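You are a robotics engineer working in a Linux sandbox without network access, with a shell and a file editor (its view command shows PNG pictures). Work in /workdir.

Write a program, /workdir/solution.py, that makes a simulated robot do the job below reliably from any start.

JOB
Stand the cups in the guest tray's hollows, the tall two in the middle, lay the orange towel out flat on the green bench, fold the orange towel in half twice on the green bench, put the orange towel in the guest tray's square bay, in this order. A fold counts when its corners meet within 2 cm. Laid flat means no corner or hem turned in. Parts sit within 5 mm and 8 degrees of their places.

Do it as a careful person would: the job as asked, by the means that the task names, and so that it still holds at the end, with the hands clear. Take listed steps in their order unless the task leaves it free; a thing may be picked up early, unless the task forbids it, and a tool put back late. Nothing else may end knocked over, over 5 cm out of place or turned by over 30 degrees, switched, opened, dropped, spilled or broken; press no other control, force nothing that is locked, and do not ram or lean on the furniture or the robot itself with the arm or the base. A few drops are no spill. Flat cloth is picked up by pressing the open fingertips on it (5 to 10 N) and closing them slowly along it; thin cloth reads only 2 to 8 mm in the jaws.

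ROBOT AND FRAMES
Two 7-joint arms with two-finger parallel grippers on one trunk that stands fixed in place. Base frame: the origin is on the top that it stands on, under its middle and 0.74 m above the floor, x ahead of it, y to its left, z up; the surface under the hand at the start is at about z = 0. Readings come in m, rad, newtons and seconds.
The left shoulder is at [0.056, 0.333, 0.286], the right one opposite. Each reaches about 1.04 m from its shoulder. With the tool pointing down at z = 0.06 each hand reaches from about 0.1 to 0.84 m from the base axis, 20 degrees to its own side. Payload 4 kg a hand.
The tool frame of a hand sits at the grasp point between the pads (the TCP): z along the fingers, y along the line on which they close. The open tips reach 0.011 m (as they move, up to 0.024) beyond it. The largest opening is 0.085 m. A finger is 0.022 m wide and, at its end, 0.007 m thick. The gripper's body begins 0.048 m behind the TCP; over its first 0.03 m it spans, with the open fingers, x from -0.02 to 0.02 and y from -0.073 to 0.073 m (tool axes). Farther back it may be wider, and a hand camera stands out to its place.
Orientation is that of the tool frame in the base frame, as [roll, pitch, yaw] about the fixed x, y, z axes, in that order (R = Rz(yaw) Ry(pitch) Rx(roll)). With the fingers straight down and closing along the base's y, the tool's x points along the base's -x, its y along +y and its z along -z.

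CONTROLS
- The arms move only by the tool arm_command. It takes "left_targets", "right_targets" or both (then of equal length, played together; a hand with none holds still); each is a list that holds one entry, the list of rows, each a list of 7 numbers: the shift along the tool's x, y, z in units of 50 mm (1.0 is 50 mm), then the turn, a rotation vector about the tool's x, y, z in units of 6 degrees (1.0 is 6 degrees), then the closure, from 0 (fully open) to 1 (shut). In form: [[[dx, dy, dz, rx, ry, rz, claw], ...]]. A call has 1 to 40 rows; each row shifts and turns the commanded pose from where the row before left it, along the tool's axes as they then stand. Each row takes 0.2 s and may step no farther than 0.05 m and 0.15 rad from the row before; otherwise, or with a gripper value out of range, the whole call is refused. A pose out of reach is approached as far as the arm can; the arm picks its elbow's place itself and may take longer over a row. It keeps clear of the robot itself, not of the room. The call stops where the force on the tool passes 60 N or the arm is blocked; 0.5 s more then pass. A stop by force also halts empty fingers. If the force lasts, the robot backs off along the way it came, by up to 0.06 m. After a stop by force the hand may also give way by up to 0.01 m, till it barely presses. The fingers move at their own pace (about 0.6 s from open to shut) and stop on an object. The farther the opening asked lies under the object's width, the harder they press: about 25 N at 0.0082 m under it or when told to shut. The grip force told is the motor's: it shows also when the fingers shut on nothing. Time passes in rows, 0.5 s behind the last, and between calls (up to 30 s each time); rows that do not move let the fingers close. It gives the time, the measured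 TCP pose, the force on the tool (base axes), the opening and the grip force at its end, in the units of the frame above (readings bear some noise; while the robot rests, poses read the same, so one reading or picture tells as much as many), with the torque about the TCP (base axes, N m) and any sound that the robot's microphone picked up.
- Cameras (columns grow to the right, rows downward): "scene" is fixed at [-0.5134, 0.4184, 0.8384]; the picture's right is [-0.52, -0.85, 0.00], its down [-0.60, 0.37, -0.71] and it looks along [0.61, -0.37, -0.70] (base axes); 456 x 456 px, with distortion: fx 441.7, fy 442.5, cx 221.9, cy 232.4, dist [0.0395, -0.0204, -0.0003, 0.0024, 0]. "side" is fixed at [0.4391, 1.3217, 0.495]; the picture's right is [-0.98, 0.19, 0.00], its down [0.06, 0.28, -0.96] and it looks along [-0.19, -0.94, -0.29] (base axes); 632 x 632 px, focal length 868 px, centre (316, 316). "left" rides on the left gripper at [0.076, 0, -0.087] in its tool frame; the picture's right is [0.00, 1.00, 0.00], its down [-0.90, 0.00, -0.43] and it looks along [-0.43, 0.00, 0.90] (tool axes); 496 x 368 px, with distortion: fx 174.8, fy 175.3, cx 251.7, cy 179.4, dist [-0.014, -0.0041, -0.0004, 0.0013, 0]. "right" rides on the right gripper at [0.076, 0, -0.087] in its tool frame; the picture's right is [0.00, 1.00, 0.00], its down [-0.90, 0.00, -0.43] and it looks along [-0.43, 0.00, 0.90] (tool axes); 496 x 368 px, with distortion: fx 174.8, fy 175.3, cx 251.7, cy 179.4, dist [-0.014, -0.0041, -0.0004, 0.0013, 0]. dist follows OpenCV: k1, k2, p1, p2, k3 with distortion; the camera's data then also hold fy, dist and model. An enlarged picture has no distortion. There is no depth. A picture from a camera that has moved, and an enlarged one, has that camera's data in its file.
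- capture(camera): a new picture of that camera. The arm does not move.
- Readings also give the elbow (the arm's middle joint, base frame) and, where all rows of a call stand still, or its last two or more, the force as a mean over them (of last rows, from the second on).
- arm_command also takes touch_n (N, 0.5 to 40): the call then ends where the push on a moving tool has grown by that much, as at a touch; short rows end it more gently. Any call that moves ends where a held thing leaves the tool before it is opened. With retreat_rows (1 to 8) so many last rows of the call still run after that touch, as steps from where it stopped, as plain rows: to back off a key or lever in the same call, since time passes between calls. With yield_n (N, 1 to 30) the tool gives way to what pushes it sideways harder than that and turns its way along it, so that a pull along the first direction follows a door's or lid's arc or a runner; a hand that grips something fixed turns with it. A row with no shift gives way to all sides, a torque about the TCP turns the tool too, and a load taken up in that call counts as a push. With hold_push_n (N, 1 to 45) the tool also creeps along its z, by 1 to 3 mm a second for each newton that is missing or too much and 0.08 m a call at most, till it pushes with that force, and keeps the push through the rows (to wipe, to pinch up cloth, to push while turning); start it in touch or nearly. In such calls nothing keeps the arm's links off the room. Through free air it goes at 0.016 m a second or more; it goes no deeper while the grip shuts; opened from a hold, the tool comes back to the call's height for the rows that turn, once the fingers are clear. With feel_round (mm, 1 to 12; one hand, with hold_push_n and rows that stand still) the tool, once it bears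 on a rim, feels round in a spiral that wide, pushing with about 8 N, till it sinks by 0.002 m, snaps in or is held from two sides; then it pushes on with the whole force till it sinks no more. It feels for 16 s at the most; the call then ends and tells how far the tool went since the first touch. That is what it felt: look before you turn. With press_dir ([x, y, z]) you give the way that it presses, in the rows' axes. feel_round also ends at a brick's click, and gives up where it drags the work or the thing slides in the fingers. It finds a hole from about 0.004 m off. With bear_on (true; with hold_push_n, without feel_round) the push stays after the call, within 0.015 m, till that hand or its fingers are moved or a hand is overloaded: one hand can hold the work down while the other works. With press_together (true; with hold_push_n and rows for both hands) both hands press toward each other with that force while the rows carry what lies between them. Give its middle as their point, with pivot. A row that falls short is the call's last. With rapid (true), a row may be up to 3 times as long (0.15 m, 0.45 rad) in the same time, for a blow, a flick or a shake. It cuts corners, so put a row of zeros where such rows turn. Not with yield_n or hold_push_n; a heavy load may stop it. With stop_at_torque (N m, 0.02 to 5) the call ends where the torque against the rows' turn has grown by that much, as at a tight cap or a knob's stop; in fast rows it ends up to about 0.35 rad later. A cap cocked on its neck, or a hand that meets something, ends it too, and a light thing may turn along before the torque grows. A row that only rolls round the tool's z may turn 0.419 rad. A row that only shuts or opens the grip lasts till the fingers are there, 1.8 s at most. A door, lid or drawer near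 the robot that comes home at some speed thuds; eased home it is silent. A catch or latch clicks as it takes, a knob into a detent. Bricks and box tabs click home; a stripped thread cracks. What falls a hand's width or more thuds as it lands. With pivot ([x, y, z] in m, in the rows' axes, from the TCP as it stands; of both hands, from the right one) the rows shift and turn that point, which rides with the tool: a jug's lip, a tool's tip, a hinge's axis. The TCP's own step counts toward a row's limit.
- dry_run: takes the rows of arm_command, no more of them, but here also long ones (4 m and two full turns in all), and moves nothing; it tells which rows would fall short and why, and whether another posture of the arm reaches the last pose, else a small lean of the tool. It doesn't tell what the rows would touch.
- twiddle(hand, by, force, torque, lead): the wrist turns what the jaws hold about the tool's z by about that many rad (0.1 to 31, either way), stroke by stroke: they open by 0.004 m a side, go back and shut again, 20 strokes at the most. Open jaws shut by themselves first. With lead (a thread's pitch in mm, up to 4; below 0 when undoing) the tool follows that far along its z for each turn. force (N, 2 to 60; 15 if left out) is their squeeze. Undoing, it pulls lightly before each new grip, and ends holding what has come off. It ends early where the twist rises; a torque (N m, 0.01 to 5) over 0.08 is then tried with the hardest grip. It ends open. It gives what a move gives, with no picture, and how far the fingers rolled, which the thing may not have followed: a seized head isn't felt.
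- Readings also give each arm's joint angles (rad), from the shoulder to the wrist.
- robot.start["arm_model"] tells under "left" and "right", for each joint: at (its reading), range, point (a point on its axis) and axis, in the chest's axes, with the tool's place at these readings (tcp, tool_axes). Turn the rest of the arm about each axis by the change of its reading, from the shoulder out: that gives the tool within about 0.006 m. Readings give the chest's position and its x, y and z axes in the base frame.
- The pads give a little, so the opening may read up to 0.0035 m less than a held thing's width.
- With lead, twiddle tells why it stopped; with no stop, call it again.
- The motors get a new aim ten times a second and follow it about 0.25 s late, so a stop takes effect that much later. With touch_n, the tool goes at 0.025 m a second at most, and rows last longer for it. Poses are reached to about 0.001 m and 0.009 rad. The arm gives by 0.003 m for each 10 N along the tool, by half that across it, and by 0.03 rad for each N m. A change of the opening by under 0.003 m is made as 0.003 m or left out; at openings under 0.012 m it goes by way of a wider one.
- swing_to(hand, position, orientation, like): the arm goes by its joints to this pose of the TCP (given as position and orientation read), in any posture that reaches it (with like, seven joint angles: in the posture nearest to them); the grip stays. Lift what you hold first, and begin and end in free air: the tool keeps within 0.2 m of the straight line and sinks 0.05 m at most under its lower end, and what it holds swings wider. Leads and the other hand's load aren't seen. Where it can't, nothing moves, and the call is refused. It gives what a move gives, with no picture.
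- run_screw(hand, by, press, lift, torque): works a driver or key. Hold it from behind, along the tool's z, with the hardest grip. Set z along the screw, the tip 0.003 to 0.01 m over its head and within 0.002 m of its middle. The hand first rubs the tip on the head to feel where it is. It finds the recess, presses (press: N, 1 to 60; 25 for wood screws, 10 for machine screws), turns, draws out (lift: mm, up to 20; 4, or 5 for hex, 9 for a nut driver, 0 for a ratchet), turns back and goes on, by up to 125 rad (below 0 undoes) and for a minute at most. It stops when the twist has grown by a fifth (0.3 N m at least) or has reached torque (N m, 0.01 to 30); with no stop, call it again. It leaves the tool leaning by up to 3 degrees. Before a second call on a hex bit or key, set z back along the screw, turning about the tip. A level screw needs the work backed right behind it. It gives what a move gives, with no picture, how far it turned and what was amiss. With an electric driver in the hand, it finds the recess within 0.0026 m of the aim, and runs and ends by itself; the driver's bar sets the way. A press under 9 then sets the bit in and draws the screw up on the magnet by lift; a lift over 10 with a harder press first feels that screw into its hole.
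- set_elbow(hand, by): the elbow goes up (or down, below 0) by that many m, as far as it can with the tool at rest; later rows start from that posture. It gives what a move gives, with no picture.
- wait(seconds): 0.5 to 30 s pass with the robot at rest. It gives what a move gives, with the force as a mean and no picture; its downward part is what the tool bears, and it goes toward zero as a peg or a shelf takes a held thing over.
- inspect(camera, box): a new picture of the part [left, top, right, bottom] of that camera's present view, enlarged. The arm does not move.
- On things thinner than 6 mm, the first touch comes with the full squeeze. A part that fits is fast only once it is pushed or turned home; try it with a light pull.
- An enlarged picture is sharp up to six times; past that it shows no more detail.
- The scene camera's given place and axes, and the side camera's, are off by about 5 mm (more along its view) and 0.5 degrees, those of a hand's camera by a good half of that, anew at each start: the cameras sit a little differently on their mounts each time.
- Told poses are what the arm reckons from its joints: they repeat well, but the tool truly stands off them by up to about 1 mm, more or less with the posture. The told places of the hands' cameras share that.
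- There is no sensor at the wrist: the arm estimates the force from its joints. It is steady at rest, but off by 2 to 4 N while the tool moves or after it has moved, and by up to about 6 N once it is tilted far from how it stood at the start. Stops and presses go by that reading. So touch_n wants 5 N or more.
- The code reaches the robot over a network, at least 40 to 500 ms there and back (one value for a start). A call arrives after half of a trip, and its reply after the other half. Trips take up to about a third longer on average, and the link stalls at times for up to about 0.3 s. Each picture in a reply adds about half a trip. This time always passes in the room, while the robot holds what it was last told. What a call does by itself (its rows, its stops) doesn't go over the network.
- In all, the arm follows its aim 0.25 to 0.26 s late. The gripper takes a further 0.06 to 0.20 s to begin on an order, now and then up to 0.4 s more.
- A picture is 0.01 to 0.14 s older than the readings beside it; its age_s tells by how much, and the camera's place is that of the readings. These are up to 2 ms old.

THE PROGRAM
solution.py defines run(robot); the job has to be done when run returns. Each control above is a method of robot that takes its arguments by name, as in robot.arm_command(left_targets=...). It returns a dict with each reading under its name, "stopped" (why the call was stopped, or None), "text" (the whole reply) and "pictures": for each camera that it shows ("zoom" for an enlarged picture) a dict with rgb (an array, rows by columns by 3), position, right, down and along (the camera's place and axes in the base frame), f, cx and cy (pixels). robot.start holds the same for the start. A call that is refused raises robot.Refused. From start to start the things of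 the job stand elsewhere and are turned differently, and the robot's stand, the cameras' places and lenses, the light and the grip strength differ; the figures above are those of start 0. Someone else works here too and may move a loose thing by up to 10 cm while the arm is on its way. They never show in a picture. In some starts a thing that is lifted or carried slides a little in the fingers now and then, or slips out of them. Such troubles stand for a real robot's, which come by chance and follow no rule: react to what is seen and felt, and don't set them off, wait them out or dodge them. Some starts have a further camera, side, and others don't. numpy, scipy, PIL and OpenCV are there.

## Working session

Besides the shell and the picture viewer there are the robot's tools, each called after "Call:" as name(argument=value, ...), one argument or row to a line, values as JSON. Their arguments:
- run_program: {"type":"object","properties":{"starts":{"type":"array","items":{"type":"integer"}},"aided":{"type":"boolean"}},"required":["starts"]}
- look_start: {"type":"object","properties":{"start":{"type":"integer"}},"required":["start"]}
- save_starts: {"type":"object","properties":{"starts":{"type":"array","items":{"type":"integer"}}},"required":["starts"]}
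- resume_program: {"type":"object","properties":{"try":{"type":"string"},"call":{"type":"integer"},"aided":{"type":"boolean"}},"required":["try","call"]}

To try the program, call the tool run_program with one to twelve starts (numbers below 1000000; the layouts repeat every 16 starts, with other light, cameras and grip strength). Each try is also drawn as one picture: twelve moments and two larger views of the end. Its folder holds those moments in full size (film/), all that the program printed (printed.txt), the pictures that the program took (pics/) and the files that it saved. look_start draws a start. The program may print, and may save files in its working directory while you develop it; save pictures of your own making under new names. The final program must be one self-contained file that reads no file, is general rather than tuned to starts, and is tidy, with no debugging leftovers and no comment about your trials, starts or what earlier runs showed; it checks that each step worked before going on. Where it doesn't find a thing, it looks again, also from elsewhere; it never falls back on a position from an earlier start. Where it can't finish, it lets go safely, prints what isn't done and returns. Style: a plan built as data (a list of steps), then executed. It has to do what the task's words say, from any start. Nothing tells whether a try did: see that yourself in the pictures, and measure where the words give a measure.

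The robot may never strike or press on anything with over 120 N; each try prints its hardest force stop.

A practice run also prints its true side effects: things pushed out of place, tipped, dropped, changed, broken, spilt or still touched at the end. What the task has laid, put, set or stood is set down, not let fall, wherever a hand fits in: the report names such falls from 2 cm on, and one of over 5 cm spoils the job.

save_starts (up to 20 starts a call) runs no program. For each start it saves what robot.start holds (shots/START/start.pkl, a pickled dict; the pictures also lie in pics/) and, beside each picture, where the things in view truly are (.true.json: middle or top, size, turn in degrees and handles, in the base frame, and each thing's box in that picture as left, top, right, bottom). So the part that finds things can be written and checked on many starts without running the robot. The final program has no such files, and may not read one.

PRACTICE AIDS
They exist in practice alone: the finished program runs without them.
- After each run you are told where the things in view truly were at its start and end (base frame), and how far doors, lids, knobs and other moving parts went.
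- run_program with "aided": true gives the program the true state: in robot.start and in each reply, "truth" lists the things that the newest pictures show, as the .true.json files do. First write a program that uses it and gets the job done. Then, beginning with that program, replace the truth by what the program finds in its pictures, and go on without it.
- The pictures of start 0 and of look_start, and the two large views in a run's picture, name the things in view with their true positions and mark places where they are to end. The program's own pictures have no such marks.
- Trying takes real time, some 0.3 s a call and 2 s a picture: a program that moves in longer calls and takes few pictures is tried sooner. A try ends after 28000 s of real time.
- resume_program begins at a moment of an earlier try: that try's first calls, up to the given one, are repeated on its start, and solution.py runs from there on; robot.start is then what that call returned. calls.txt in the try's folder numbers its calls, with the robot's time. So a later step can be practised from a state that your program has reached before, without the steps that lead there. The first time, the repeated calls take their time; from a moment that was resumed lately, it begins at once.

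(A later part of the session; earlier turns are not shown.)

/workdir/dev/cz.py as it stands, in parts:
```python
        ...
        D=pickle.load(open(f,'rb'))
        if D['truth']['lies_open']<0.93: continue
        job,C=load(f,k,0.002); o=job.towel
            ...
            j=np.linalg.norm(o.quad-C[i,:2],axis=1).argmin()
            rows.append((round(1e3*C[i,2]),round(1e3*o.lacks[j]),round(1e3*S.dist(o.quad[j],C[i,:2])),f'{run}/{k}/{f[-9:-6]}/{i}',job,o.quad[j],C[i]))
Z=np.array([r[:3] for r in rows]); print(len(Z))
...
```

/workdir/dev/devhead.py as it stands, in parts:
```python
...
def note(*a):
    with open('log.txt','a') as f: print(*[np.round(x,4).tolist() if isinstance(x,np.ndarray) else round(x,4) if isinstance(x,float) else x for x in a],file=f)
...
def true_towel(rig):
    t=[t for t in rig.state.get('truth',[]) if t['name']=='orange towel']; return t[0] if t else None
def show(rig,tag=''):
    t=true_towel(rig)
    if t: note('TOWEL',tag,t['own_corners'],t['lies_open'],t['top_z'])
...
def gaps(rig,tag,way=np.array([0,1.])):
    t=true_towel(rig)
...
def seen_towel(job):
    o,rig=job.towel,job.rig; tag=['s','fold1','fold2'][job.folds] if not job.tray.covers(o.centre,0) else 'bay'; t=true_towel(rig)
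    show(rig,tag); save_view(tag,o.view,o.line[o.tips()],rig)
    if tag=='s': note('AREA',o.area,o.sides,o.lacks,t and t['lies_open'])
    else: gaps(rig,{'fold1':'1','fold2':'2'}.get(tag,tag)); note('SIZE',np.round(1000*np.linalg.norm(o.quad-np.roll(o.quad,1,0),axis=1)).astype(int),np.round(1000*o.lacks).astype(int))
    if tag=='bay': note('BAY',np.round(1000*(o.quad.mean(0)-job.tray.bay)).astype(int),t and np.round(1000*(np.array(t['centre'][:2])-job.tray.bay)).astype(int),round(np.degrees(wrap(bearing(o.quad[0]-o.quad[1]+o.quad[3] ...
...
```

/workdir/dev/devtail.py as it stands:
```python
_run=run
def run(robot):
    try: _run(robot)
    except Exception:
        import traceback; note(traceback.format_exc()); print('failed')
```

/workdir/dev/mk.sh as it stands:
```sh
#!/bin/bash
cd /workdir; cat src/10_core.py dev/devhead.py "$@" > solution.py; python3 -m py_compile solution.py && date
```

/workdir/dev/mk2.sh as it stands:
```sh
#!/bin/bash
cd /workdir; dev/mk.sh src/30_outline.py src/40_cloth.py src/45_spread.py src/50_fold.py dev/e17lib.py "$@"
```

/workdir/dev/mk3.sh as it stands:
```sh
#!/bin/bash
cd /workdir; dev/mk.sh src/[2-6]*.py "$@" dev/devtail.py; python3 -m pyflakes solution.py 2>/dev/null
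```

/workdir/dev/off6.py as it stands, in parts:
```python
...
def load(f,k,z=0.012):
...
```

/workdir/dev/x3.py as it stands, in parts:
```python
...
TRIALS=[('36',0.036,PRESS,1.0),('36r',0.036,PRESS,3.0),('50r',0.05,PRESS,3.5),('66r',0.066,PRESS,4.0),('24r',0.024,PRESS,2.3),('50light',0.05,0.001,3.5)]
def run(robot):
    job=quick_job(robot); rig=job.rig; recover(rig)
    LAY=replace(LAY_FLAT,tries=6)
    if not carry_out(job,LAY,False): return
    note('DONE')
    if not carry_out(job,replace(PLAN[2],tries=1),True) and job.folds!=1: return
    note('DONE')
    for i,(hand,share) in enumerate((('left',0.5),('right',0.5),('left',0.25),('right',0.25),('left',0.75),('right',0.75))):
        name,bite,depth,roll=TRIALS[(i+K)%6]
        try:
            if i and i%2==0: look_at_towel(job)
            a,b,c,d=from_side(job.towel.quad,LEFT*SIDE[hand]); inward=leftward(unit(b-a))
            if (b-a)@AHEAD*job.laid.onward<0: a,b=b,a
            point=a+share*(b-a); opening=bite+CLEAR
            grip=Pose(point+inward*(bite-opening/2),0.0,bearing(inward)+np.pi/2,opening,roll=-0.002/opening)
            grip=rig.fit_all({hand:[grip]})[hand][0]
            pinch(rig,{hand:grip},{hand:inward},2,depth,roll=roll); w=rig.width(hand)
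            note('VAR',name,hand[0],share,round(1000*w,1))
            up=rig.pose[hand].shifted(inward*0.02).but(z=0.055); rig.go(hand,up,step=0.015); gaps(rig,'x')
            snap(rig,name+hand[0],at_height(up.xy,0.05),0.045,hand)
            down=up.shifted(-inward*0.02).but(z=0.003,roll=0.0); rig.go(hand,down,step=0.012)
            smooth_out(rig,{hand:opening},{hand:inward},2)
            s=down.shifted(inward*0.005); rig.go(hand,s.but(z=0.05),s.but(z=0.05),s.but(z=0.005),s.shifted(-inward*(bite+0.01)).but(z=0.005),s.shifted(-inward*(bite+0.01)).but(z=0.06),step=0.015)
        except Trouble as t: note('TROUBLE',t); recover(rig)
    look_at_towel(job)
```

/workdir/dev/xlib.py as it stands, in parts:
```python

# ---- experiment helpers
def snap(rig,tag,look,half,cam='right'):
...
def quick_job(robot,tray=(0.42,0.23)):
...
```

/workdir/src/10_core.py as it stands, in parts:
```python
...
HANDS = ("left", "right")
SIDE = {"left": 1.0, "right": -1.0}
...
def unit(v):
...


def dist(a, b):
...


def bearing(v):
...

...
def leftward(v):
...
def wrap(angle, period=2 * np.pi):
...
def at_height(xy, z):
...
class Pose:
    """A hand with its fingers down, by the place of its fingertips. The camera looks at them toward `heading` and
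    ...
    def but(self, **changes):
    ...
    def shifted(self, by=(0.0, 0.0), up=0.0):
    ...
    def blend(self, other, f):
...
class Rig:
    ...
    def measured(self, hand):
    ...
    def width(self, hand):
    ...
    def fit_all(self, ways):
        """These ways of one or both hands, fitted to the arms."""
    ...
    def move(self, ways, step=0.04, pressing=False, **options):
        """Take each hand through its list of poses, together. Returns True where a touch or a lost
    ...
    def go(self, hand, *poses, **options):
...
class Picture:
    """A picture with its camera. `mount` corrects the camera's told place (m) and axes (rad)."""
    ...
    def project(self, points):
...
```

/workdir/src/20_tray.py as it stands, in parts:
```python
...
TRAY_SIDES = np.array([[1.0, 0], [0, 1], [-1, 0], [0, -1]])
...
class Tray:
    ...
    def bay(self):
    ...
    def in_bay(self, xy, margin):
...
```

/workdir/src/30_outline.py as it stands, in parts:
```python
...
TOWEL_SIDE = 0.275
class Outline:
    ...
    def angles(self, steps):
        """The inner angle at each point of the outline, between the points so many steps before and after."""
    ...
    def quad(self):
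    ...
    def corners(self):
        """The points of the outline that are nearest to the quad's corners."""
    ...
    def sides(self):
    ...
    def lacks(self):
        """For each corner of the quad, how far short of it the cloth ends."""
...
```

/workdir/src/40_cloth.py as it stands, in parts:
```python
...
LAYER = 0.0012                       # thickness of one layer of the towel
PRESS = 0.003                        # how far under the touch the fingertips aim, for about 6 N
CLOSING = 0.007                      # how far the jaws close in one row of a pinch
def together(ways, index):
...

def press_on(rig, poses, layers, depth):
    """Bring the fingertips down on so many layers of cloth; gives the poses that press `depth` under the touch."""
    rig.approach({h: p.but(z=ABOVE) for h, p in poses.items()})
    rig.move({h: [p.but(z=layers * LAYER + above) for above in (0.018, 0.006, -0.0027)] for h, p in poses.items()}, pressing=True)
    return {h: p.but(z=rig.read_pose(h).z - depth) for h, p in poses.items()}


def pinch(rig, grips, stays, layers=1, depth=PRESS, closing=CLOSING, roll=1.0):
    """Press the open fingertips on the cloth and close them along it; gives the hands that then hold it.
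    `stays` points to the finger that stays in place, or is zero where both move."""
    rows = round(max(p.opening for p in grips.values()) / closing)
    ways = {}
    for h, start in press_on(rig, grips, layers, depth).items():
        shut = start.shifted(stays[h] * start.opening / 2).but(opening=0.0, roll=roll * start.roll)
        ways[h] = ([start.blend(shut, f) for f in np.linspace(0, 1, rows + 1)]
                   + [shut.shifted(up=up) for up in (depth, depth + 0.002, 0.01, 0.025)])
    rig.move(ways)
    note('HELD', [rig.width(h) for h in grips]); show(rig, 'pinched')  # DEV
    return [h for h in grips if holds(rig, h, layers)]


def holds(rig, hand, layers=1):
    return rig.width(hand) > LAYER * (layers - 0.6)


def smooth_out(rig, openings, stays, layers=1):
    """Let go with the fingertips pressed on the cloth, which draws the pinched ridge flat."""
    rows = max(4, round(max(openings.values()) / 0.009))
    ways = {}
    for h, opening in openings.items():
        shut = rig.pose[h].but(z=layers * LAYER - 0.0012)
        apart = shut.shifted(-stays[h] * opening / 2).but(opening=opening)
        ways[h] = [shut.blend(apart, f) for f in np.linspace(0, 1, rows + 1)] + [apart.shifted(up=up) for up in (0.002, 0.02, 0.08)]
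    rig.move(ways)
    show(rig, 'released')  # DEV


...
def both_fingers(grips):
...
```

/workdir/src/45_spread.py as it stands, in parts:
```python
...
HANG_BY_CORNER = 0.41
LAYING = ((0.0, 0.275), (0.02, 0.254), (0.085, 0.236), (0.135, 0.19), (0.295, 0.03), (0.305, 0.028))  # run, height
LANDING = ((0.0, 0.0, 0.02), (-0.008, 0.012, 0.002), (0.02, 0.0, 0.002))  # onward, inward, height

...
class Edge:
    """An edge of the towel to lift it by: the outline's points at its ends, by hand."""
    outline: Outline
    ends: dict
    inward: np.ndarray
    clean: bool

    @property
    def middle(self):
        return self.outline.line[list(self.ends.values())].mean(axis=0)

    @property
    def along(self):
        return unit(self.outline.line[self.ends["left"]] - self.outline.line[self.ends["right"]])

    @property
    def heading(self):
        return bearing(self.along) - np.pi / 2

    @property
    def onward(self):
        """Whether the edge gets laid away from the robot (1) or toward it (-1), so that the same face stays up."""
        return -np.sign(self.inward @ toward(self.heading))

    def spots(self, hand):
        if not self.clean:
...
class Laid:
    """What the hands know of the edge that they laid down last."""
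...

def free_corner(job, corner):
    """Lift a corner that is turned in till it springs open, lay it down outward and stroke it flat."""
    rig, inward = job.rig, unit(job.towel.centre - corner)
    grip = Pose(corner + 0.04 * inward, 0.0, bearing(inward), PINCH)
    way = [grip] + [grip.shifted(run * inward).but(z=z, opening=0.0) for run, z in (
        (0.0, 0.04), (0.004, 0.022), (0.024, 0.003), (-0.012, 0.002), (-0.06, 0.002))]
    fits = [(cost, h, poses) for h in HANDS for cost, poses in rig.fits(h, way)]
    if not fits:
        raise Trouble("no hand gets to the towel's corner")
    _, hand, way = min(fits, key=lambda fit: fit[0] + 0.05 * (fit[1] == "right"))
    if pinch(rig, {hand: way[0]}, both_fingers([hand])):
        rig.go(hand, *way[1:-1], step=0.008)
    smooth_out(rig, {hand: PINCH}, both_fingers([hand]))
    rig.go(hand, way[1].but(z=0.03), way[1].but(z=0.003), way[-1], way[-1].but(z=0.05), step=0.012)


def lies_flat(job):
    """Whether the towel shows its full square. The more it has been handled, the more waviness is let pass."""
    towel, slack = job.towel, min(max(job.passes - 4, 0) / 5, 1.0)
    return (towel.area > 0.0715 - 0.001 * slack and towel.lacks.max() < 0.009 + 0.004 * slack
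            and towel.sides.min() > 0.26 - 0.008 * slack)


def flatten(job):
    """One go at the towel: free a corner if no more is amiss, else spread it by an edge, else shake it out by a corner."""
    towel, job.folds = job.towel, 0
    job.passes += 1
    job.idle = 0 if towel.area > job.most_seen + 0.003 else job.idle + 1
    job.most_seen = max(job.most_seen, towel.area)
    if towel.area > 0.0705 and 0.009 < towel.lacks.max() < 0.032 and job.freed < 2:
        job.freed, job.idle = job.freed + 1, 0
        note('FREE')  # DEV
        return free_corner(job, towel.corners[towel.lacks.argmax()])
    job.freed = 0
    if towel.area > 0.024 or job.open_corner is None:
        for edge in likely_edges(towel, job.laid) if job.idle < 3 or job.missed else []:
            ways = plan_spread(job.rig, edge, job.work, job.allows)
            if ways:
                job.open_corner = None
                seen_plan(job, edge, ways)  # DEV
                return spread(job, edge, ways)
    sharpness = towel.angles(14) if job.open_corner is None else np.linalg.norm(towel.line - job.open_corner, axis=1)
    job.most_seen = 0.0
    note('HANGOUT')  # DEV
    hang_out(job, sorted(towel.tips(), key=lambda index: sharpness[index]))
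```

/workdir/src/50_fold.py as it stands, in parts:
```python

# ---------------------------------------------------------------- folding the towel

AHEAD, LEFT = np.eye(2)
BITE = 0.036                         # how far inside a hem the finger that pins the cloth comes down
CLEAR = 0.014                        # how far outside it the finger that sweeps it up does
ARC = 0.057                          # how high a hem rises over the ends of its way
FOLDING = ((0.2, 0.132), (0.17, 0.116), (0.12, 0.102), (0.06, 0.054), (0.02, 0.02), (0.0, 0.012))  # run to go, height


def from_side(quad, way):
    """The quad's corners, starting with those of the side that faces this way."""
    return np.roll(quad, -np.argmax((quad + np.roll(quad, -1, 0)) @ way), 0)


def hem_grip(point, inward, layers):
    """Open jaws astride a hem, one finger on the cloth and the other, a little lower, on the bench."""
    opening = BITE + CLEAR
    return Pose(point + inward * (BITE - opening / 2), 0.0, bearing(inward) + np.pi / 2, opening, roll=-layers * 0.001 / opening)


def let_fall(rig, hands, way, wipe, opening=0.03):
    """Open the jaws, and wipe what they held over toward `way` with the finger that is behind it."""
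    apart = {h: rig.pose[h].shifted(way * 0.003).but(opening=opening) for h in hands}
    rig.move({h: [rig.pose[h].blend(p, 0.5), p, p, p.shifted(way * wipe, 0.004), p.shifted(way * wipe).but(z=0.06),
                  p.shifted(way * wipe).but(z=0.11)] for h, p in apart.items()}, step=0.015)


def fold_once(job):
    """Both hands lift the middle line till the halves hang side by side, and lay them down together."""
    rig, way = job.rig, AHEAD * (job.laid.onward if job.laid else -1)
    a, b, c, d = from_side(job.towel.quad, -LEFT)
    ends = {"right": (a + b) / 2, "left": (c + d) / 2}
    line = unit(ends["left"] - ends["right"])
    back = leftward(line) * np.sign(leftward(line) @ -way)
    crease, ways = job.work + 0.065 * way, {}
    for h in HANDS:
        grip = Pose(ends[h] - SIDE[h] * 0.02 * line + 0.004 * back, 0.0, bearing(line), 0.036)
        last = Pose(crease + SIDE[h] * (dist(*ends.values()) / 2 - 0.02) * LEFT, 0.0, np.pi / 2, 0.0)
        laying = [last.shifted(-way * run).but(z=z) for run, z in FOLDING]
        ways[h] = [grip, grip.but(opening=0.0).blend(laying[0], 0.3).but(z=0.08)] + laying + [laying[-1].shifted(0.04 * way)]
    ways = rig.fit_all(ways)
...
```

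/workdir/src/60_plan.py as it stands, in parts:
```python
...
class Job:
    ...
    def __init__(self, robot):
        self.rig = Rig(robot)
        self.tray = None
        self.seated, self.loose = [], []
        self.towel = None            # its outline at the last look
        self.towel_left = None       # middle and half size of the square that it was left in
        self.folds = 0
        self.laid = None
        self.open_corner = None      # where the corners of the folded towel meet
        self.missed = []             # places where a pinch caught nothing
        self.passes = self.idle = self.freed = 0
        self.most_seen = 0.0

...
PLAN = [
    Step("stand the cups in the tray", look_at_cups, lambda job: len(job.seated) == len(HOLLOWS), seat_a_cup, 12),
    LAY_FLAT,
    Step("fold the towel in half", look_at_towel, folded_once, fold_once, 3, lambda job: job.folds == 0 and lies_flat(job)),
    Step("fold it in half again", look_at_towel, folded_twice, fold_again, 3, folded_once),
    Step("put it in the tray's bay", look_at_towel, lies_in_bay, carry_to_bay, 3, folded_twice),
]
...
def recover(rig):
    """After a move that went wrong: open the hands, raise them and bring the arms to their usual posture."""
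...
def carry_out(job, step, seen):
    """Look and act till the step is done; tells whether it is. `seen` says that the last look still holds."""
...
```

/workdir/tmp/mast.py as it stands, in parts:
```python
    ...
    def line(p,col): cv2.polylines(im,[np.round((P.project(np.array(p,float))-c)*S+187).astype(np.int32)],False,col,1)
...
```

View /workdir/tmp/m.png

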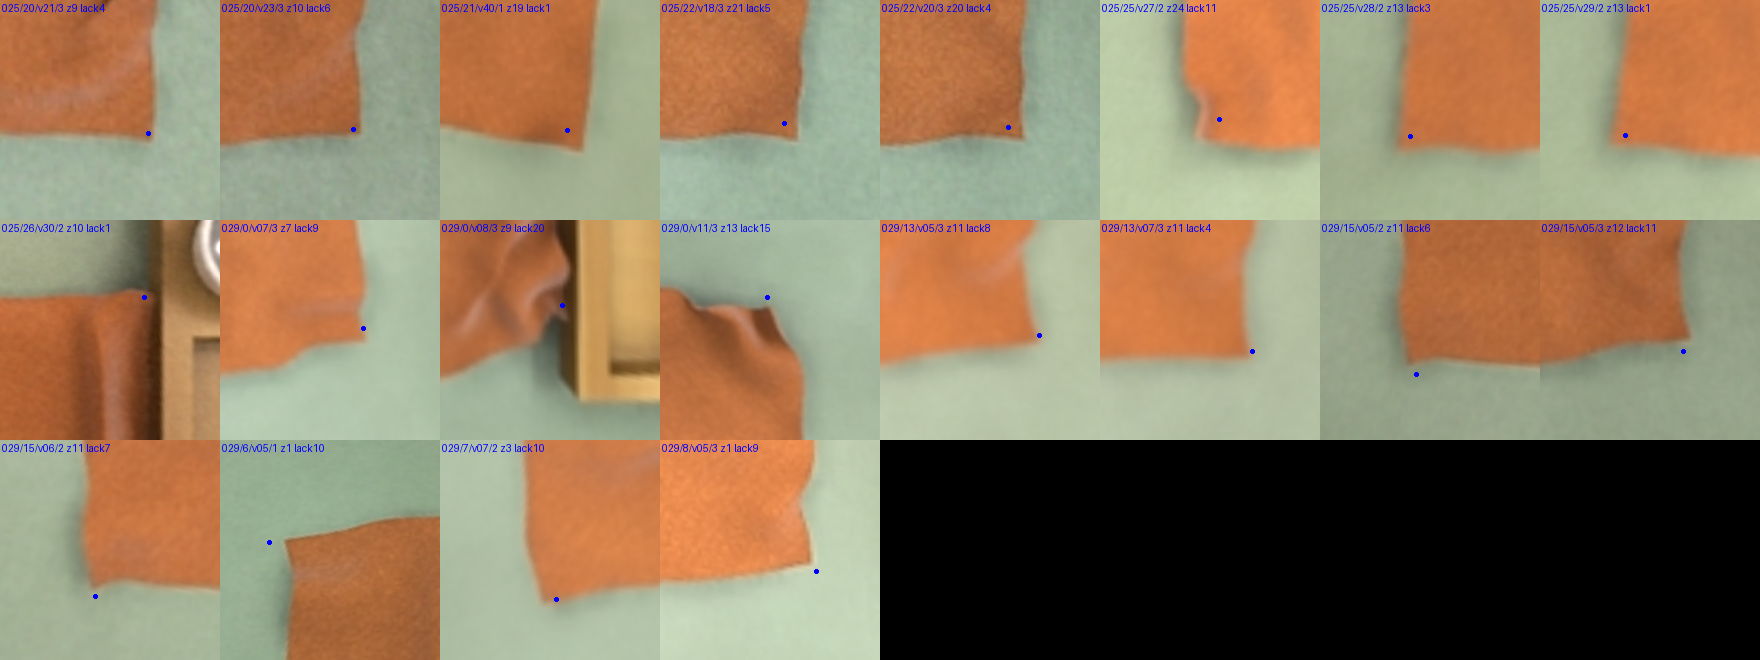

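```bash
cd /workdir/dev; python3 sum10.py 025 | grep -v "^[0-9]*:" | grep -v " A[0-9]" | cut -c1-200; cat off6.py | head -40; ls ../runs | sed 's/_start.*//' | uniq -c | tail -14
```

```text
     H2.0/2.5 1=8(z12) [137,275,138,278][2,1,2,6] 
     H2.8 laid=72 2=11(z17) [138,138,136,138][3,1,3,2] 
     H3.1 2=13(z22) [134,131,142,138][2,4,2,4] H3.1 2=14(z26) [133,130,142,136][2,3,3,2] H3.6 2=14(z26) [134,129,143,134][2,2,4,1]
     H2.3/2.3 1=12(z14) [279,138,283,137][4,9,8,6] 
     H2.3 laid=59 2=51(z42) [132,134,154,140][2,19,2,4] 
     H10.4 pinched=50 laid=52 bay=55(z41) [140,144,134,147][9,3,11,1] BAY [5, -8] [5, -5] 3 
    
     H2.4/2.4 1=10(z14) [276,136,276,136][1,1,3,1] 
     H6.5 laid=64 2=21(z20) [140,138,136,139][4,1,4,3] 
     H10.1 pinched=22 laid=44 bay=45(z27) [150,140,154,142][2,1,9,2] BAY [-2, -19] [0, -16] 1 
    
     H2.0/2.3 1=5(z13) [280,136,275,139][2,1,6,1] 
     H9.4 laid=187 2=155(z37) [147,127,137,183][2,2,3,1]
     H2.0/2.0 1=15(z16) [276,138,276,135][0,5,6,2] 
     H7.2 laid=61 2=31(z28) [140,135,138,140][0,0,5,4] 
     H2.7 2=28(z30) [129,141,138,135][4,2,5,6] H3.2 2=29(z27) [131,142,132,132][5,3,1,4] H3.2 2=30(z27) [132,137,142,126][3,4,3,3]
     H2.4/2.4 1=22(z23) [134,275,138,279][1,1,6,6] 
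     H3.2 laid=71 2=18(z18) [139,139,139,140][1,5,4,3] 
     H9.2 pinched=20 laid=35 bay=34(z27) [135,137,152,144][2,2,11,3] BAY [-1, -12] [0, -13] 1 
    
     H2.4/2.0 1=13(z14) [275,137,286,136][9,5,9,2] 
     H10.4 laid=58 2=15(z24) [139,137,138,139][3,3,2,3] 
     H10.8 pinched=13 laid=12 bay=11(z25) [138,139,142,141][2,3,2,3] BAY [2, -5] [4, -8] -1 
    
     H2.4/2.4 1=22(z21) [138,277,137,289][6,4,14,7] 
     H3.3 laid=47 2=28(z19) [140,141,144,140][1,11,6,3] 
     H8.7 pinched=28 laid=32 bay=32(z27) [141,140,151,146][1,6,15,3] BAY [6, -8] [6, -9] 3 
    
     H2.2/2.2 1=32(z14) [136,271,141,299][4,1,24,4] 
     H2.9 laid=64 2=41(z23) [134,144,160,138][1,20,2,1] 
     H8.6 pinched=44 laid=52 bay=53(z30) [132,137,169,163][2,2,31,1] BAY [1, -14] [-1, -10] -2
import sys,os,glob,pickle,time; sys.path[:0]=['/workdir','/workdir/dev']
os.chdir('/workdir/tmp')
import solution as S,numpy as np,fake
def heaps():
    src={}
    for run in ('028','025','024'):
        for d in sorted(glob.glob(f'/workdir/runs/{run}_start*')):
            fs=sorted(glob.glob(d+'/v*_s.pkl'))
            if fs: src.setdefault(int(d.split('start')[1])%16,fs[0])
    return src
def load(f,k,z=0.012):
    d=pickle.load(open(f,'rb')); P=S.Picture(d); P.position,P.axes=d['used']; t=d['truth']
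    job=S.Job(fake.Fake(0)); job.tray=S.Tray(np.array({6:[.37,.23],9:[.37,.38],11:[.42,.28]}.get(k%16,[.42,.23])),0.0)
    job.towel=S.find_towel(S.TopView(P,np.array(t['centre'][:2]),0.23,z),job.tray); return job,np.array(t['own_corners'])
if __name__=='__main__':
  for k,f in sorted(heaps().items()):
    job,C=load(f,k); o=job.towel; name=lambda i:int(np.linalg.norm(C[:,:2]-o.line[i],axis=1).argmin())
    print(k,[(round(c,3),name(a),name(b),round(S.dist(o.line[a],o.line[b]),3)) for c,a,b in S.rank_edges(o)[:4]])
    for edge in S.likely_edges(o,None)[:2]:
        ch={h:[(c,w) for (cost,grip),lean in S.product(edge.spots(h)[:4],(0,.12,-.12)) for c,w in job.rig.fits(h,edge.way(h,grip.but(lean=lean),job.work))] for h in S.HANDS}
        g=max([job.rig.gap(S.held_apart({'left':l[1],'right':r[1]},S.dist(l[1][1].xy,r[1][1].xy))) for l,r in S.product(ch['left'][:12],ch['right'][:12])],default=-9)
        print('    ',{h:(name(edge.ends[h]),len(edge.spots(h)),len(ch[h])) for h in S.HANDS},'heading',round(np.degrees(edge.heading)),'gap',round(g,3),edge.middle.round(2))
      1 016
     12 017
     12 018
     12 019
      1 020
      1 021
     12 022
      1 023
     12 024
     12 025
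      1 026
      1 027
     12 028
     12 029
```

```bash
cd /workdir/dev; cat > cz2.py <<'E'
from off6 import *
rows=[]; from PIL import Image,ImageDraw
for run in sys.argv[1:]:
  for d in sorted(glob.glob(f'/workdir/runs/{run}_start*'),key=lambda d:int(d.split('start')[1])):
    k=int(d.split('start')[1])
    for f in sorted(glob.glob(d+'/v*_s.pkl')):
        D=pickle.load(open(f,'rb'))
        if not D['truth'] or D['truth']['lies_open']<0.9: continue
        try: job,C=load(f,k,0.002)
        except Exception as e: continue
        o=job.towel; a5,a8=np.degrees(o.angles(5)),np.degrees(o.angles(8))
        for i in range(4):
            j=np.linalg.norm(o.quad-C[i,:2],axis=1).argmin()
            idx=np.linalg.norm(o.line-o.quad[j],axis=1).argmin(); near=np.arange(idx-6,idx+7)%len(o.line)
            t=near[a8[near].argmin()]
            inw=(C[i,:2]-o.line[t])@S.unit(o.centre-o.line[t])
            rows.append((round(1e3*inw),round(1e3*C[i,2]),round(1e3*o.lacks[j]),round(a5[near].min()),round(a8[near].min()),f'{run}/{k}/{f[-9:-6]}/{i}'))
Z=np.array([r[:5] for r in rows]); print(len(Z))
import matplotlib; matplotlib.use('Agg'); import matplotlib.pyplot as plt
fig,ax=plt.subplots(1,2,figsize=(14,6))
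for a,c in zip(ax,(3,4)):
    s=a.scatter(Z[:,2]+np.random.rand(len(Z))-.5,Z[:,c],c=np.clip(Z[:,0],0,12),cmap='jet',s=14); a.set_xlim(0,30); a.grid()
plt.colorbar(s); plt.tight_layout(); plt.savefig('/workdir/tmp/m.png',dpi=90)
E
python3 cz2.py 029 025 024 023 2>&1 | tail -5
```

```text
Traceback (most recent call last):
  File "/workdir/dev/cz2.py", line 19, in <module>
    import matplotlib; matplotlib.use('Agg'); import matplotlib.pyplot as plt
    ^^^^^^^^^^^^^^^^^
ModuleNotFoundError: No module named 'matplotlib'
```

```bash
cd /workdir/dev; python3 - <<'E'
s=open('cz2.py').read().split("import matplotlib")[0]
s+='''
W=Image.new('RGB',(1300,620),'white'); dr=ImageDraw.Draw(W)
for n,c in enumerate((3,4)):
    X=lambda l:30+650*n+20*l; Y=lambda a:600-(a-60)*6
    for l in range(0,31,5): dr.line([X(l),0,X(l),600],fill=(220,220,220)); dr.text((X(l),605),str(l),fill=0)
    for a in range(60,160,10): dr.line([X(0),Y(a),X(30),Y(a)],fill=(220,220,220)); dr.text((X(0)-25,Y(a)),str(a),fill=0)
    for z in Z:
        x,y=X(min(z[2],30)+np.random.rand()-.5),Y(z[c]); dr.ellipse([x-3,y-3,x+3,y+3],fill=(255,0,0) if z[0]>=9 else (255,160,0) if z[0]>=5 else (0,0,255))
W.save('/workdir/tmp/m.png')
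for r in rows:
    if r[0]>=5 and r[2]<10: print(r)
'''
open('cz2.py','w').write(s)
E
python3 cz2.py 029 025 024 022 028 2>&1 | tail -25
```

```text
480
(5, 3, 4, 114, 104, '029/7/v05/2')
(5, 4, 2, 109, 100, '029/7/v08/2')
(7, 3, 4, 68, 72, '029/14/v05/0')
(8, 2, 2, 97, 94, '029/14/v07/0')
(5, 1, 3, 105, 99, '029/15/v05/0')
(5, 1, 2, 99, 96, '029/15/v05/1')
(5, 1, 2, 104, 100, '029/15/v06/0')
(27, 1, 9, 137, 126, '025/21/v28/2')
(36, 1, 6, 126, 116, '025/21/v29/2')
(9, 19, 1, 97, 94, '025/21/v40/1')
(7, 21, 5, 92, 91, '025/22/v18/3')
(6, 20, 4, 92, 89, '025/22/v20/3')
(6, 13, 3, 95, 89, '025/25/v28/2')
(6, 13, 1, 93, 90, '025/25/v29/2')
(8, 1, 7, 104, 99, '025/26/v32/2')
(13, 1, 4, 101, 96, '022/0/v07/0')
(11, 3, 3, 105, 110, '022/0/v09/0')
(6, 13, 1, 95, 91, '022/2/v07/2')
(5, 11, 2, 89, 91, '022/2/v07/3')
(6, 5, 3, 104, 96, '022/7/v05/2')
(6, 16, 2, 91, 92, '022/11/v05/3')
(6, 9, 1, 98, 91, '028/7/v09/2')
(7, 4, 4, 109, 100, '028/14/v09/0')
(8, 4, 4, 101, 99, '028/14/v15/0')
```

View /workdir/tmp/m.png

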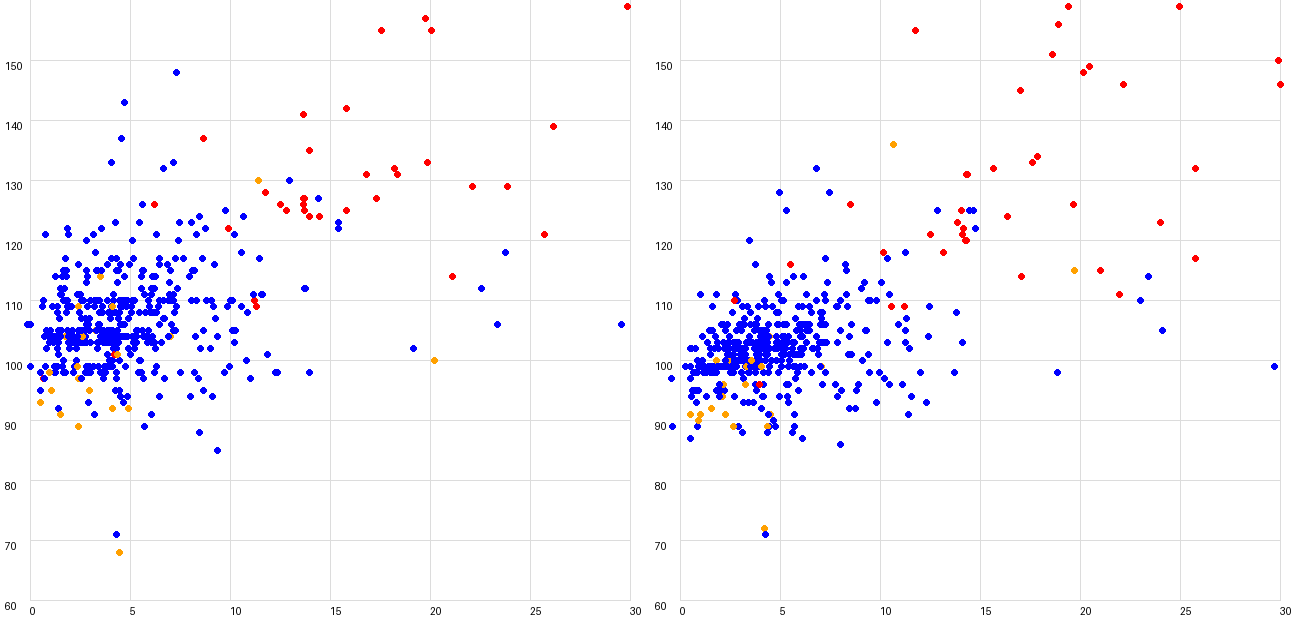

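```bash
cd /workdir/dev; python3 f1err.py 025 029
```

```text
025 | 16 | -1 | L len 270 aim -5 drawn 21/12 err +0,+3,-2 | R len 263 aim -0 drawn 16/12 err -8,-1,-2 | shear -1.4
025 | 17 | -1 | L len 264 aim -3 drawn 20/19 err +7,-9,+0 | R len 260 aim -9 drawn 20/6 err -6,-10,+1 | shear 2.1
025 | 18 | -1 | L len 262 aim -4 drawn 17/9 err -1,+3,-10 | R len 274 aim -6 drawn 23/11 err -6,+4,-6 | shear -1.2
025 | 19 | -1 | L len 271 aim -3 drawn 22/15 err -2,+2,-1 | R len 272 aim -2 drawn 19/16 err -5,+1,-1 | shear -0.5
025 | 20 | -1 | L len 265 aim -10 drawn 26/9 err +2,+2,-15 | R len 263 aim -1 drawn 18/11 err -9,+3,+0 | shear -2.2
025 | 22 | -1 | L len 265 aim -10 drawn 22/11 err +3,+9,-20 | R len 262 aim -4 drawn 19/9 err -9,+1,-2 | shear -2.5
025 | 24 | -1 | L len 271 aim -5 drawn 22/14 err -5,+10,-7 | R len 273 aim -4 drawn 22/24 err +0,+7,-4 | shear -0.3
025 | 25 | -1 | L len 268 aim -2 drawn 22/12 err -7,+13,-2 | R len 269 aim -7 drawn 19/25 err +18,+10,-9 | shear -0.5
025 | 27 | -1 | L len 266 aim -6 drawn 22/9 err -5,+19,-2 | R len 257 aim -3 drawn -0/20 err +26,+18,-7 | shear -2.2
029 | 1 | -1 | L len 268 aim -6 drawn 21/11 err +2,+5,-2 | R len 271 aim -5 drawn 20/12 err -7,+2,-2 | shear -1.9
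029 | 4 | -1 | L len 270 aim -4 drawn 20/15 err +2,+4,-7 | R len 268 aim -1 drawn 15/19 err -3,-2,-8 | shear -0.4
029 | 5 | -1 | L len 266 aim -6 drawn 22/12 err -2,+1,-5 | R len 262 aim -7 drawn 18/11 err -3,-3,-2 | shear 0.3
029 | 6 | -1 | L len 271 aim -3 drawn 19/14 err +0,+1,-5 | R len 266 aim +0 drawn 17/17 err -5,+1,-3 | shear -1.3
029 | 7 | 1 | L len 270 aim -3 drawn 20/14 err -6,+1,-2 | R len 276 aim -3 drawn 20/15 err -11,-7,-1 | shear -1.2
029 | 8 | -1 | L len 266 aim -6 drawn 22/13 err +5,+5,-2 | R len 269 aim -1 drawn 18/16 err -7,+2,-5 | shear -1.7
029 | 11 | -1 | L len 270 aim -2 drawn 19/15 err -8,+5,-1 | R len 266 aim -5 drawn 20/9 err -7,+4,-5 | shear -0.3
029 | 12 | -1 | L len 267 aim -5 drawn 19/14 err +1,+7,-4 | R len 267 aim -4 drawn 18/13 err -2,-1,-3 | shear -1.1
029 | 13 | -1 | L len 266 aim -8 drawn 24/11 err -5,+19,-10 | R len 268 aim -7 drawn 8/25 err +27,+15,-1 | shear -1.9
029 | 14 | -1 | L len 273 aim +1 drawn 18/18 err -7,+5,-6 | R len 270 aim +4 drawn 11/22 err -5,-1,-1 | shear -0.8
029 | 15 | -1 | L len 272 aim +5 drawn 13/23 err -2,+3,-9 | R len 266 aim +1 drawn 12/19 err +0,-5,-11 | shear 1.1
```

```bash
cd /workdir; cp -r src dev/src_v29; python3 - <<'E'
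import re
def sub(f,a,b,n=1):
    s=open(f).read(); assert s.count(a)>=1,(f,a); open(f,'w').write(s.replace(a,b) if n==0 else s.replace(a,b,n))
# spread
f='src/45_spread.py'
sub(f,"(0.295, 0.03), (0.305, 0.028))","(0.28, 0.043), (0.29, 0.03))")
sub(f,"(-0.008, 0.012, 0.002), (0.02, 0.0, 0.002))","(-0.004, 0.012, 0.002), (0.04, 0.0, 0.002))")
s=open(f).read()
i,j=s.index("def free_corner"),s.index("def lies_flat"); s=s[:i]+s[j:]
i,j=s.index("    if towel.area > 0.0705 and 0.009"),s.index("    if towel.area > 0.024 or"); s=s[:i]+s[j:]
s=s.replace('"""One go at the towel: free a corner if no more is amiss, else spread it by an edge, else shake it out by a corner."""','"""One go at the towel: spread it by an edge or, where that gets no further, let it fall open from a corner."""')
s=s.replace('''    return (towel.area > 0.0715 - 0.001 * slack and towel.lacks.max() < 0.009 + 0.004 * slack
            and towel.sides.min() > 0.26 - 0.008 * slack)''','''    return (towel.area > 0.0728 - 0.002 * slack and towel.bluntness.max() < 0.013 + 0.003 * slack
            and towel.sides.min() > 0.26 - 0.008 * slack)''')
s=s.replace("job.idle = 0 if towel.area > job.most_seen + 0.003 else job.idle + 1","job.idle = 0 if towel.area > min(job.most_seen + 0.003, 0.07) else job.idle + 1")
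open(f,'w').write(s)
f='src/30_outline.py'
sub(f,'''    @property
    def lacks(self):
        """For each corner of the quad, how far short of it the cloth ends."""
        return np.linalg.norm(self.corners - self.quad, axis=1)
''','''    @property
    def lacks(self):
        """For each corner of the quad, how far short of it the cloth ends."""
        return np.linalg.norm(self.corners - self.quad, axis=1)

    @property
    def bluntness(self):
        """The same, with more added where the cloth does not come to a square tip, as where a corner is turned in."""
        near = np.linalg.norm(self.line - self.corners[:, None], axis=-1) < 0.012
        return self.lacks + 0.03 * (np.where(near, self.angles(8), np.pi).min(axis=1) - np.radians(100))
''')
sub('src/60_plan.py',"self.passes = self.idle = self.freed = 0","self.passes = self.idle = 0")
f='src/40_cloth.py'
sub(f,'''def pinch(rig, grips, stays, layers=1, depth=PRESS, closing=CLOSING, roll=1.0):
    """Press the open fingertips on the cloth and close them along it; gives the hands that then hold it.
    `stays` points to the finger that stays in place, or is zero where both move."""
    rows = round(max(p.opening for p in grips.values()) / closing)
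    ways = {}
    for h, start in press_on(rig, grips, layers, depth).items():
        shut = start.shifted(stays[h] * start.opening / 2).but(opening=0.0, roll=roll * start.roll)
        ways[h] = ([start.blend(shut, f) for f in np.linspace(0, 1, rows + 1)]
                   + [shut.shifted(up=up) for up in (depth, depth + 0.002, 0.01, 0.025)])
    rig.move(ways)
    note('HELD', [rig.width(h) for h in grips]); show(rig, 'pinched')  # DEV
    return [h for h in grips if holds(rig, h, layers)]


def holds(rig, hand, layers=1):
    return rig.width(hand) > LAYER * (layers - 0.6)
''','''def pinch(rig, grips, stays, layers=1, rises=(0.005, 0.01, 0.025)):
    """Press the open fingertips on the cloth and close them along it; gives the hands that then hold it.
    `stays` points to the finger that stays in place, or is zero where both move. A hand that is rolled rolls on as
    it closes, which keeps its lower finger on the bench."""
    rows = round(max(p.opening for p in grips.values()) / CLOSING)
    ways = {}
    for h, start in press_on(rig, grips, layers).items():
        shut = start.shifted(stays[h] * start.opening / 2).but(opening=0.0, roll=3.5 * start.roll)
        ways[h] = [start.blend(shut, f) for f in np.linspace(0, 1, rows + 1)] + [shut.shifted(up=up) for up in (PRESS, *rises)]
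    rig.move(ways)
    note('HELD', [rig.width(h) for h in grips]); show(rig, 'pinched')  # DEV
    return [h for h in grips if holds(rig, h)]


def holds(rig, hand):
    return rig.width(hand) > 0.4 * LAYER
''')
sub(f,'''def press_on(rig, poses, layers, depth):
    """Bring the fingertips down on so many layers of cloth; gives the poses that press `depth` under the touch."""''','''def press_on(rig, poses, layers):
    """Bring the fingertips down on so many layers of cloth; gives the poses that press on it."""''')
sub(f,"z - depth) for","z - PRESS) for")
sub(f,"shut = rig.pose[h].but(z=layers * LAYER - 0.0012)","shut = rig.pose[h].but(z=layers * LAYER - 0.0012, roll=0.0)")

open('src/50_fold.py','w').write('''
# ---------------------------------------------------------------- folding the towel

AHEAD, LEFT = np.eye(2)
CLEAR = 0.014                        # how far outside a hem the finger that sweeps it up comes down
ARC = 0.057                          # how high a hem rises over the ends of its way
FOLDING = ((0.2, 0.132), (0.17, 0.116), (0.12, 0.102), (0.06, 0.054), (0.02, 0.02), (0.0, 0.012))  # run to go, height
STRIP_GRIPS = ((0.0, 0.05), (-0.017, 0.05), (0.0, 0.062), (0.012, 0.042))  # shift along the hem, bite
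PACKET_GRIPS = ((0.0, 0.036), (0.012, 0.046), (-0.012, 0.03), (0.0, 0.056))


def from_side(quad, way):
    """The quad's corners, starting with those of the side that faces this way."""
    return np.roll(quad, -np.argmax((quad + np.roll(quad, -1, 0)) @ way), 0)


def hem_grip(point, inward, layers, bite):
    """Open jaws astride a hem, one finger `bite` inside it on the cloth and the other, a little lower, on the bench."""
    opening = bite + CLEAR
    return Pose(point + inward * (bite - opening / 2), 0.0, bearing(inward) + np.pi / 2, opening, roll=-layers * 0.001 / opening)


def take_hem(job, grip, inward, layers):
    """Sweep a hem up against the finger that pins the cloth. Tells whether all its layers then lie plainly in the
    jaws; if not, it is stroked flat again."""
    rig = job.rig
    pinch(rig, {"left": grip}, {"left": inward}, layers, rises=(PRESS, PRESS))
    if 0.0026 < rig.width("left") < 0.0056:
        job.regrips = 0
        return True
    job.regrips += 1
    smooth_out(rig, {"left": grip.opening}, {"left": inward}, layers)
    return False


def let_fall(rig, hands, way, wipe, opening=0.03):
    """Open the jaws, and wipe what they held over toward `way` with the finger that is behind it."""
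    apart = {h: rig.pose[h].shifted(way * 0.003).but(opening=opening) for h in hands}
    rig.move({h: [rig.pose[h].blend(p, 0.5), p, p, p.shifted(way * wipe, 0.004), p.shifted(way * wipe).but(z=0.06),
                  p.shifted(way * wipe).but(z=0.11)] for h, p in apart.items()}, step=0.015)


def fold_once(job):
    """Both hands lift the middle line till the halves hang side by side, and lay them down together."""
    rig, way = job.rig, AHEAD * (job.laid.onward if job.laid else -1)
    way = way * (1 - 2 * (KK % 2)); note('VAR', 'flip' * (KK % 2), way[0])  # DEV
    a, b, c, d = from_side(job.towel.quad, -LEFT)
    ends = {"right": (a + b) / 2, "left": (c + d) / 2}
    line = unit(ends["left"] - ends["right"])
    crease, ways = job.work + 0.065 * way, {}
    for h in HANDS:
        grip = Pose(ends[h] - SIDE[h] * 0.02 * line, 0.0, bearing(line), 0.036)
        last = Pose(crease + SIDE[h] * (dist(*ends.values()) / 2 - 0.02) * LEFT, 0.0, np.pi / 2, 0.0)
        laying = [last.shifted(-way * run).but(z=z) for run, z in FOLDING]
        ways[h] = [grip, grip.but(opening=0.0).blend(laying[0], 0.3).but(z=0.08)] + laying + [laying[-1].shifted(0.04 * way)]
    ways = rig.fit_all(ways)
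    if len(pinch(rig, together(ways, 0), both_fingers(HANDS))) < 2:
        return smooth_out(rig, {h: 0.04 for h in HANDS}, both_fingers(HANDS))
    job.folds, job.laid, job.towel_left = 1, Laid(crease, way[0], False), (job.work, 0.18)
    rig.move({h: poses[1:3] for h, poses in ways.items()}, step=0.025)
    rig.move({h: poses[3:-1] for h, poses in ways.items()}, step=0.02)
    let_fall(rig, ways, way, 0.035)


def fold_again(job):
    """The left hand turns the strip's end that is near the tray over onto its far end, like a page."""
    rig, (shift, bite) = job.rig, STRIP_GRIPS[job.regrips % len(STRIP_GRIPS)]
    a, b, c, d = from_side(job.towel.quad, LEFT)
    inward, outward = leftward(unit(b - a)), leftward(unit(c - d))
    aside = job.laid.onward * (0.014 + shift)
    grip = hem_grip((a + b) / 2 + aside * unit(b - a), inward, 2, bite)
    start = grip.shifted(inward * grip.opening / 2).but(z=0.02, opening=0.0)
    end = Pose((c + d) / 2 + aside * unit(c - d) - outward * (bite + 0.01), 0.016,
               grip.heading + wrap(bearing(outward) - bearing(inward)), 0.0)
    arc = [start.blend(end, (1 - np.cos(t)) / 2).shifted(up=ARC * np.sin(t)) for t in np.linspace(0, np.pi, 17)]
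    stroke = [end.shifted(outward * run).but(z=z) for run, z in (
        (-0.035, 0.08), (-0.035, 0.03), (-0.035, 0.012), (bite + 0.004, 0.009), (bite + 0.004, 0.08))]
    way = rig.fit_all({"left": [grip] + arc + stroke})["left"]
    if not take_hem(job, way[0], inward, 2):
        return
    job.folds, job.open_corner = 2, c if job.laid.onward > 0 else d
    job.towel_left = (a + b + 3 * c + 3 * d) / 8, 0.14
    rig.go("left", *way[1:8], step=0.02); gaps(rig, 'up'); side_snap(rig, 'up')  # DEV
    way = way[:1] + way[8:]  # DEV
    rig.go("left", *way[1:-len(stroke)], step=0.02)
    gaps(rig, 'laid'); side_snap(rig, 'laid')  # DEV
    let_fall(rig, ["left"], 0 * outward, 0.0)
    gaps(rig, 'free'); side_snap(rig, 'free')  # DEV
    rig.go("left", *way[-len(stroke):], step=0.015)
    side_snap(rig, 'stroked')  # DEV


def carry_to_bay(job):
    """Take the packet by its fold and draw it over the tray's rim into the bay."""
    rig, (shift, bite) = job.rig, PACKET_GRIPS[job.regrips % len(PACKET_GRIPS)]
    shift, bite = PACKET_GRIPS[(job.regrips + KK // 2 % 3) % 4]; note('VAR', 'bite', bite)  # DEV
    way = max(TRAY_SIDES @ job.tray.axes, key=lambda side: side @ LEFT)
    a, b, c, d = from_side(job.towel.quad, way)
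    inward = leftward(unit(b - a))
    grip = hem_grip((a + b) / 2 + shift * unit(b - a), inward, 4, bite)
    lifted = grip.shifted(inward * grip.opening / 2 + 0.02 * way).but(z=0.045, opening=0.0, roll=0.0)
    end = Pose(job.tray.bay + way * (dist(a + b, c + d) / 4 - bite + 0.014) + shift * leftward(way), 0.021,
               grip.heading + wrap(bearing(-way) - bearing(inward)), 0.0)
    poses = rig.fit_all({"left": [grip, lifted] + [end.shifted(-way * run).but(z=z) for run, z in (
        (0.2, 0.055), (0.08, 0.05), (0.02, 0.027), (0, 0.021))]})["left"]
    if not take_hem(job, poses[0], inward, 4):
        return
    job.towel_left = job.tray.bay, 0.14
    rig.go("left", rig.pose["left"].but(z=0.02), poses[1], step=0.02)
    gaps(rig, 'pinched'); side_snap(rig, 'packet')  # DEV
    rig.go("left", *poses[2:], step=0.02)
    gaps(rig, 'laid')  # DEV
    let_fall(rig, ["left"], way, 0.02, 0.026)


def has_size(towel, length, width, over):
    """Whether the outline is a rectangle of this size, none of whose sides is more than `over` too long."""
    excess = np.sort(np.linalg.norm(towel.quad - np.roll(towel.quad, 1, 0), axis=1)) - [width, width, length, length]
    return excess.min() > -0.016 and excess.max() < over


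def folded_once(job):
    return job.folds == 1 and has_size(job.towel, TOWEL_SIDE, TOWEL_SIDE / 2, 0.03)


def folded_twice(job):
    return job.folds == 2 and has_size(job.towel, TOWEL_SIDE / 2, TOWEL_SIDE / 2, 0.03)


def lies_in_bay(job):
    return folded_twice(job) and job.tray.in_bay(job.towel.line, 0.0).all()
''')
f='src/60_plan.py'
sub(f,"        self.passes = self.idle = 0\n","        self.regrips = 0             # grips on a hem that were given up since the last good one\n        self.passes = self.idle = 0\n")
sub(f,"fold_again, 3,","fold_again, 4,"); sub(f,"carry_to_bay, 3,","carry_to_bay, 4,")
f='dev/devhead.py'
open(f,'a').write('''try: KK=int(os.getcwd().split('start')[-1])
except Exception: KK=0
def side_snap(rig,tag):
    t=true_towel(rig); look=np.array([*rig.pose['left'].xy,0.03]) if tag not in('stroked','free') or not t else np.array([*t['centre'][:2],0.02])
    position,axes=rig.measured('right'); lens=rig.lens; cam='right'
    if 'side' in rig.robot.start['pictures']:
        lens=rig.robot.start['pictures']['side']; px=Picture(lens).project(look+0.09*np.array(list(product((-1,1),(-1,1),(-0.5,0.5))))); cam='side'
        return
    return
''')
sub(f,"note('AREA',o.area,o.sides,o.lacks,","note('AREA',o.area,o.sides,o.bluntness,")
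E
grep -n "def seen_towel" -A8 dev/devhead.py | head -3; python3 - <<'E'
import pickle,glob
for k in range(16):
    d=pickle.load(open(f'/workdir/shots/{k}/start.pkl','rb')); print(k,list(d['pictures']),end='; ')
E
```

```text
35:def seen_towel(job):
36-    o,rig=job.towel,job.rig; tag=['s','fold1','fold2'][job.folds] if not job.tray.covers(o.centre,0) else 'bay'; t=true_towel(rig)
37-    show(rig,tag); save_view(tag,o.view,o.line[o.tips()],rig)
0 ['scene', 'right', 'left', 'side']; 1 ['scene', 'right', 'left', 'side']; 2 ['scene', 'right', 'left', 'side']; 3 ['scene', 'right', 'left', 'side']; 4 ['scene', 'right', 'left', 'side']; 5 ['scene', 'right', 'left', 'side']; 6 ['scene', 'right', 'left', 'side']; 7 ['scene', 'right', 'left', 'side']; 8 ['scene', 'right', 'left', 'side']; 9 ['scene', 'right', 'left', 'side']; 10 ['scene', 'right', 'left', 'side']; 11 ['scene', 'right', 'left', 'side']; 12 ['scene', 'right', 'left', 'side']; 13 ['scene', 'right', 'left', 'side']; 14 ['scene', 'right', 'left', 'side']; 15 ['scene', 'right', 'left', 'side']; 
```

```bash
cd /workdir; python3 - <<'E'
s=open('dev/devhead.py').read(); i=s.index('def side_snap')
s=s[:i]+'''def side_snap(rig,tag):
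    if 'snap' in globals() and tag!='stroked':
        p=rig.pose['left']; snap(rig,tag,at_height(p.xy,min(p.z,0.09) if tag!='free' else 0.01),0.06,'left')
'''
open('dev/devhead.py','w').write(s)
open('dev/x4.py','w').write('''
def run(robot):
    job=quick_job(robot); rig=job.rig; recover(rig)
    for i,step in enumerate(PLAN[1:]):
        ok=carry_out(job,replace(step,tries=min(step.tries,7)),i>0)
        note('DONE' if ok else 'DONE not')
        if not ok and not (i==1 and job.folds==1 or i==2 and job.folds==2): return
''')
E
dev/mk3.sh dev/xlib.py dev/x4.py
```

```text
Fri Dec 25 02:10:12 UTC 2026
```

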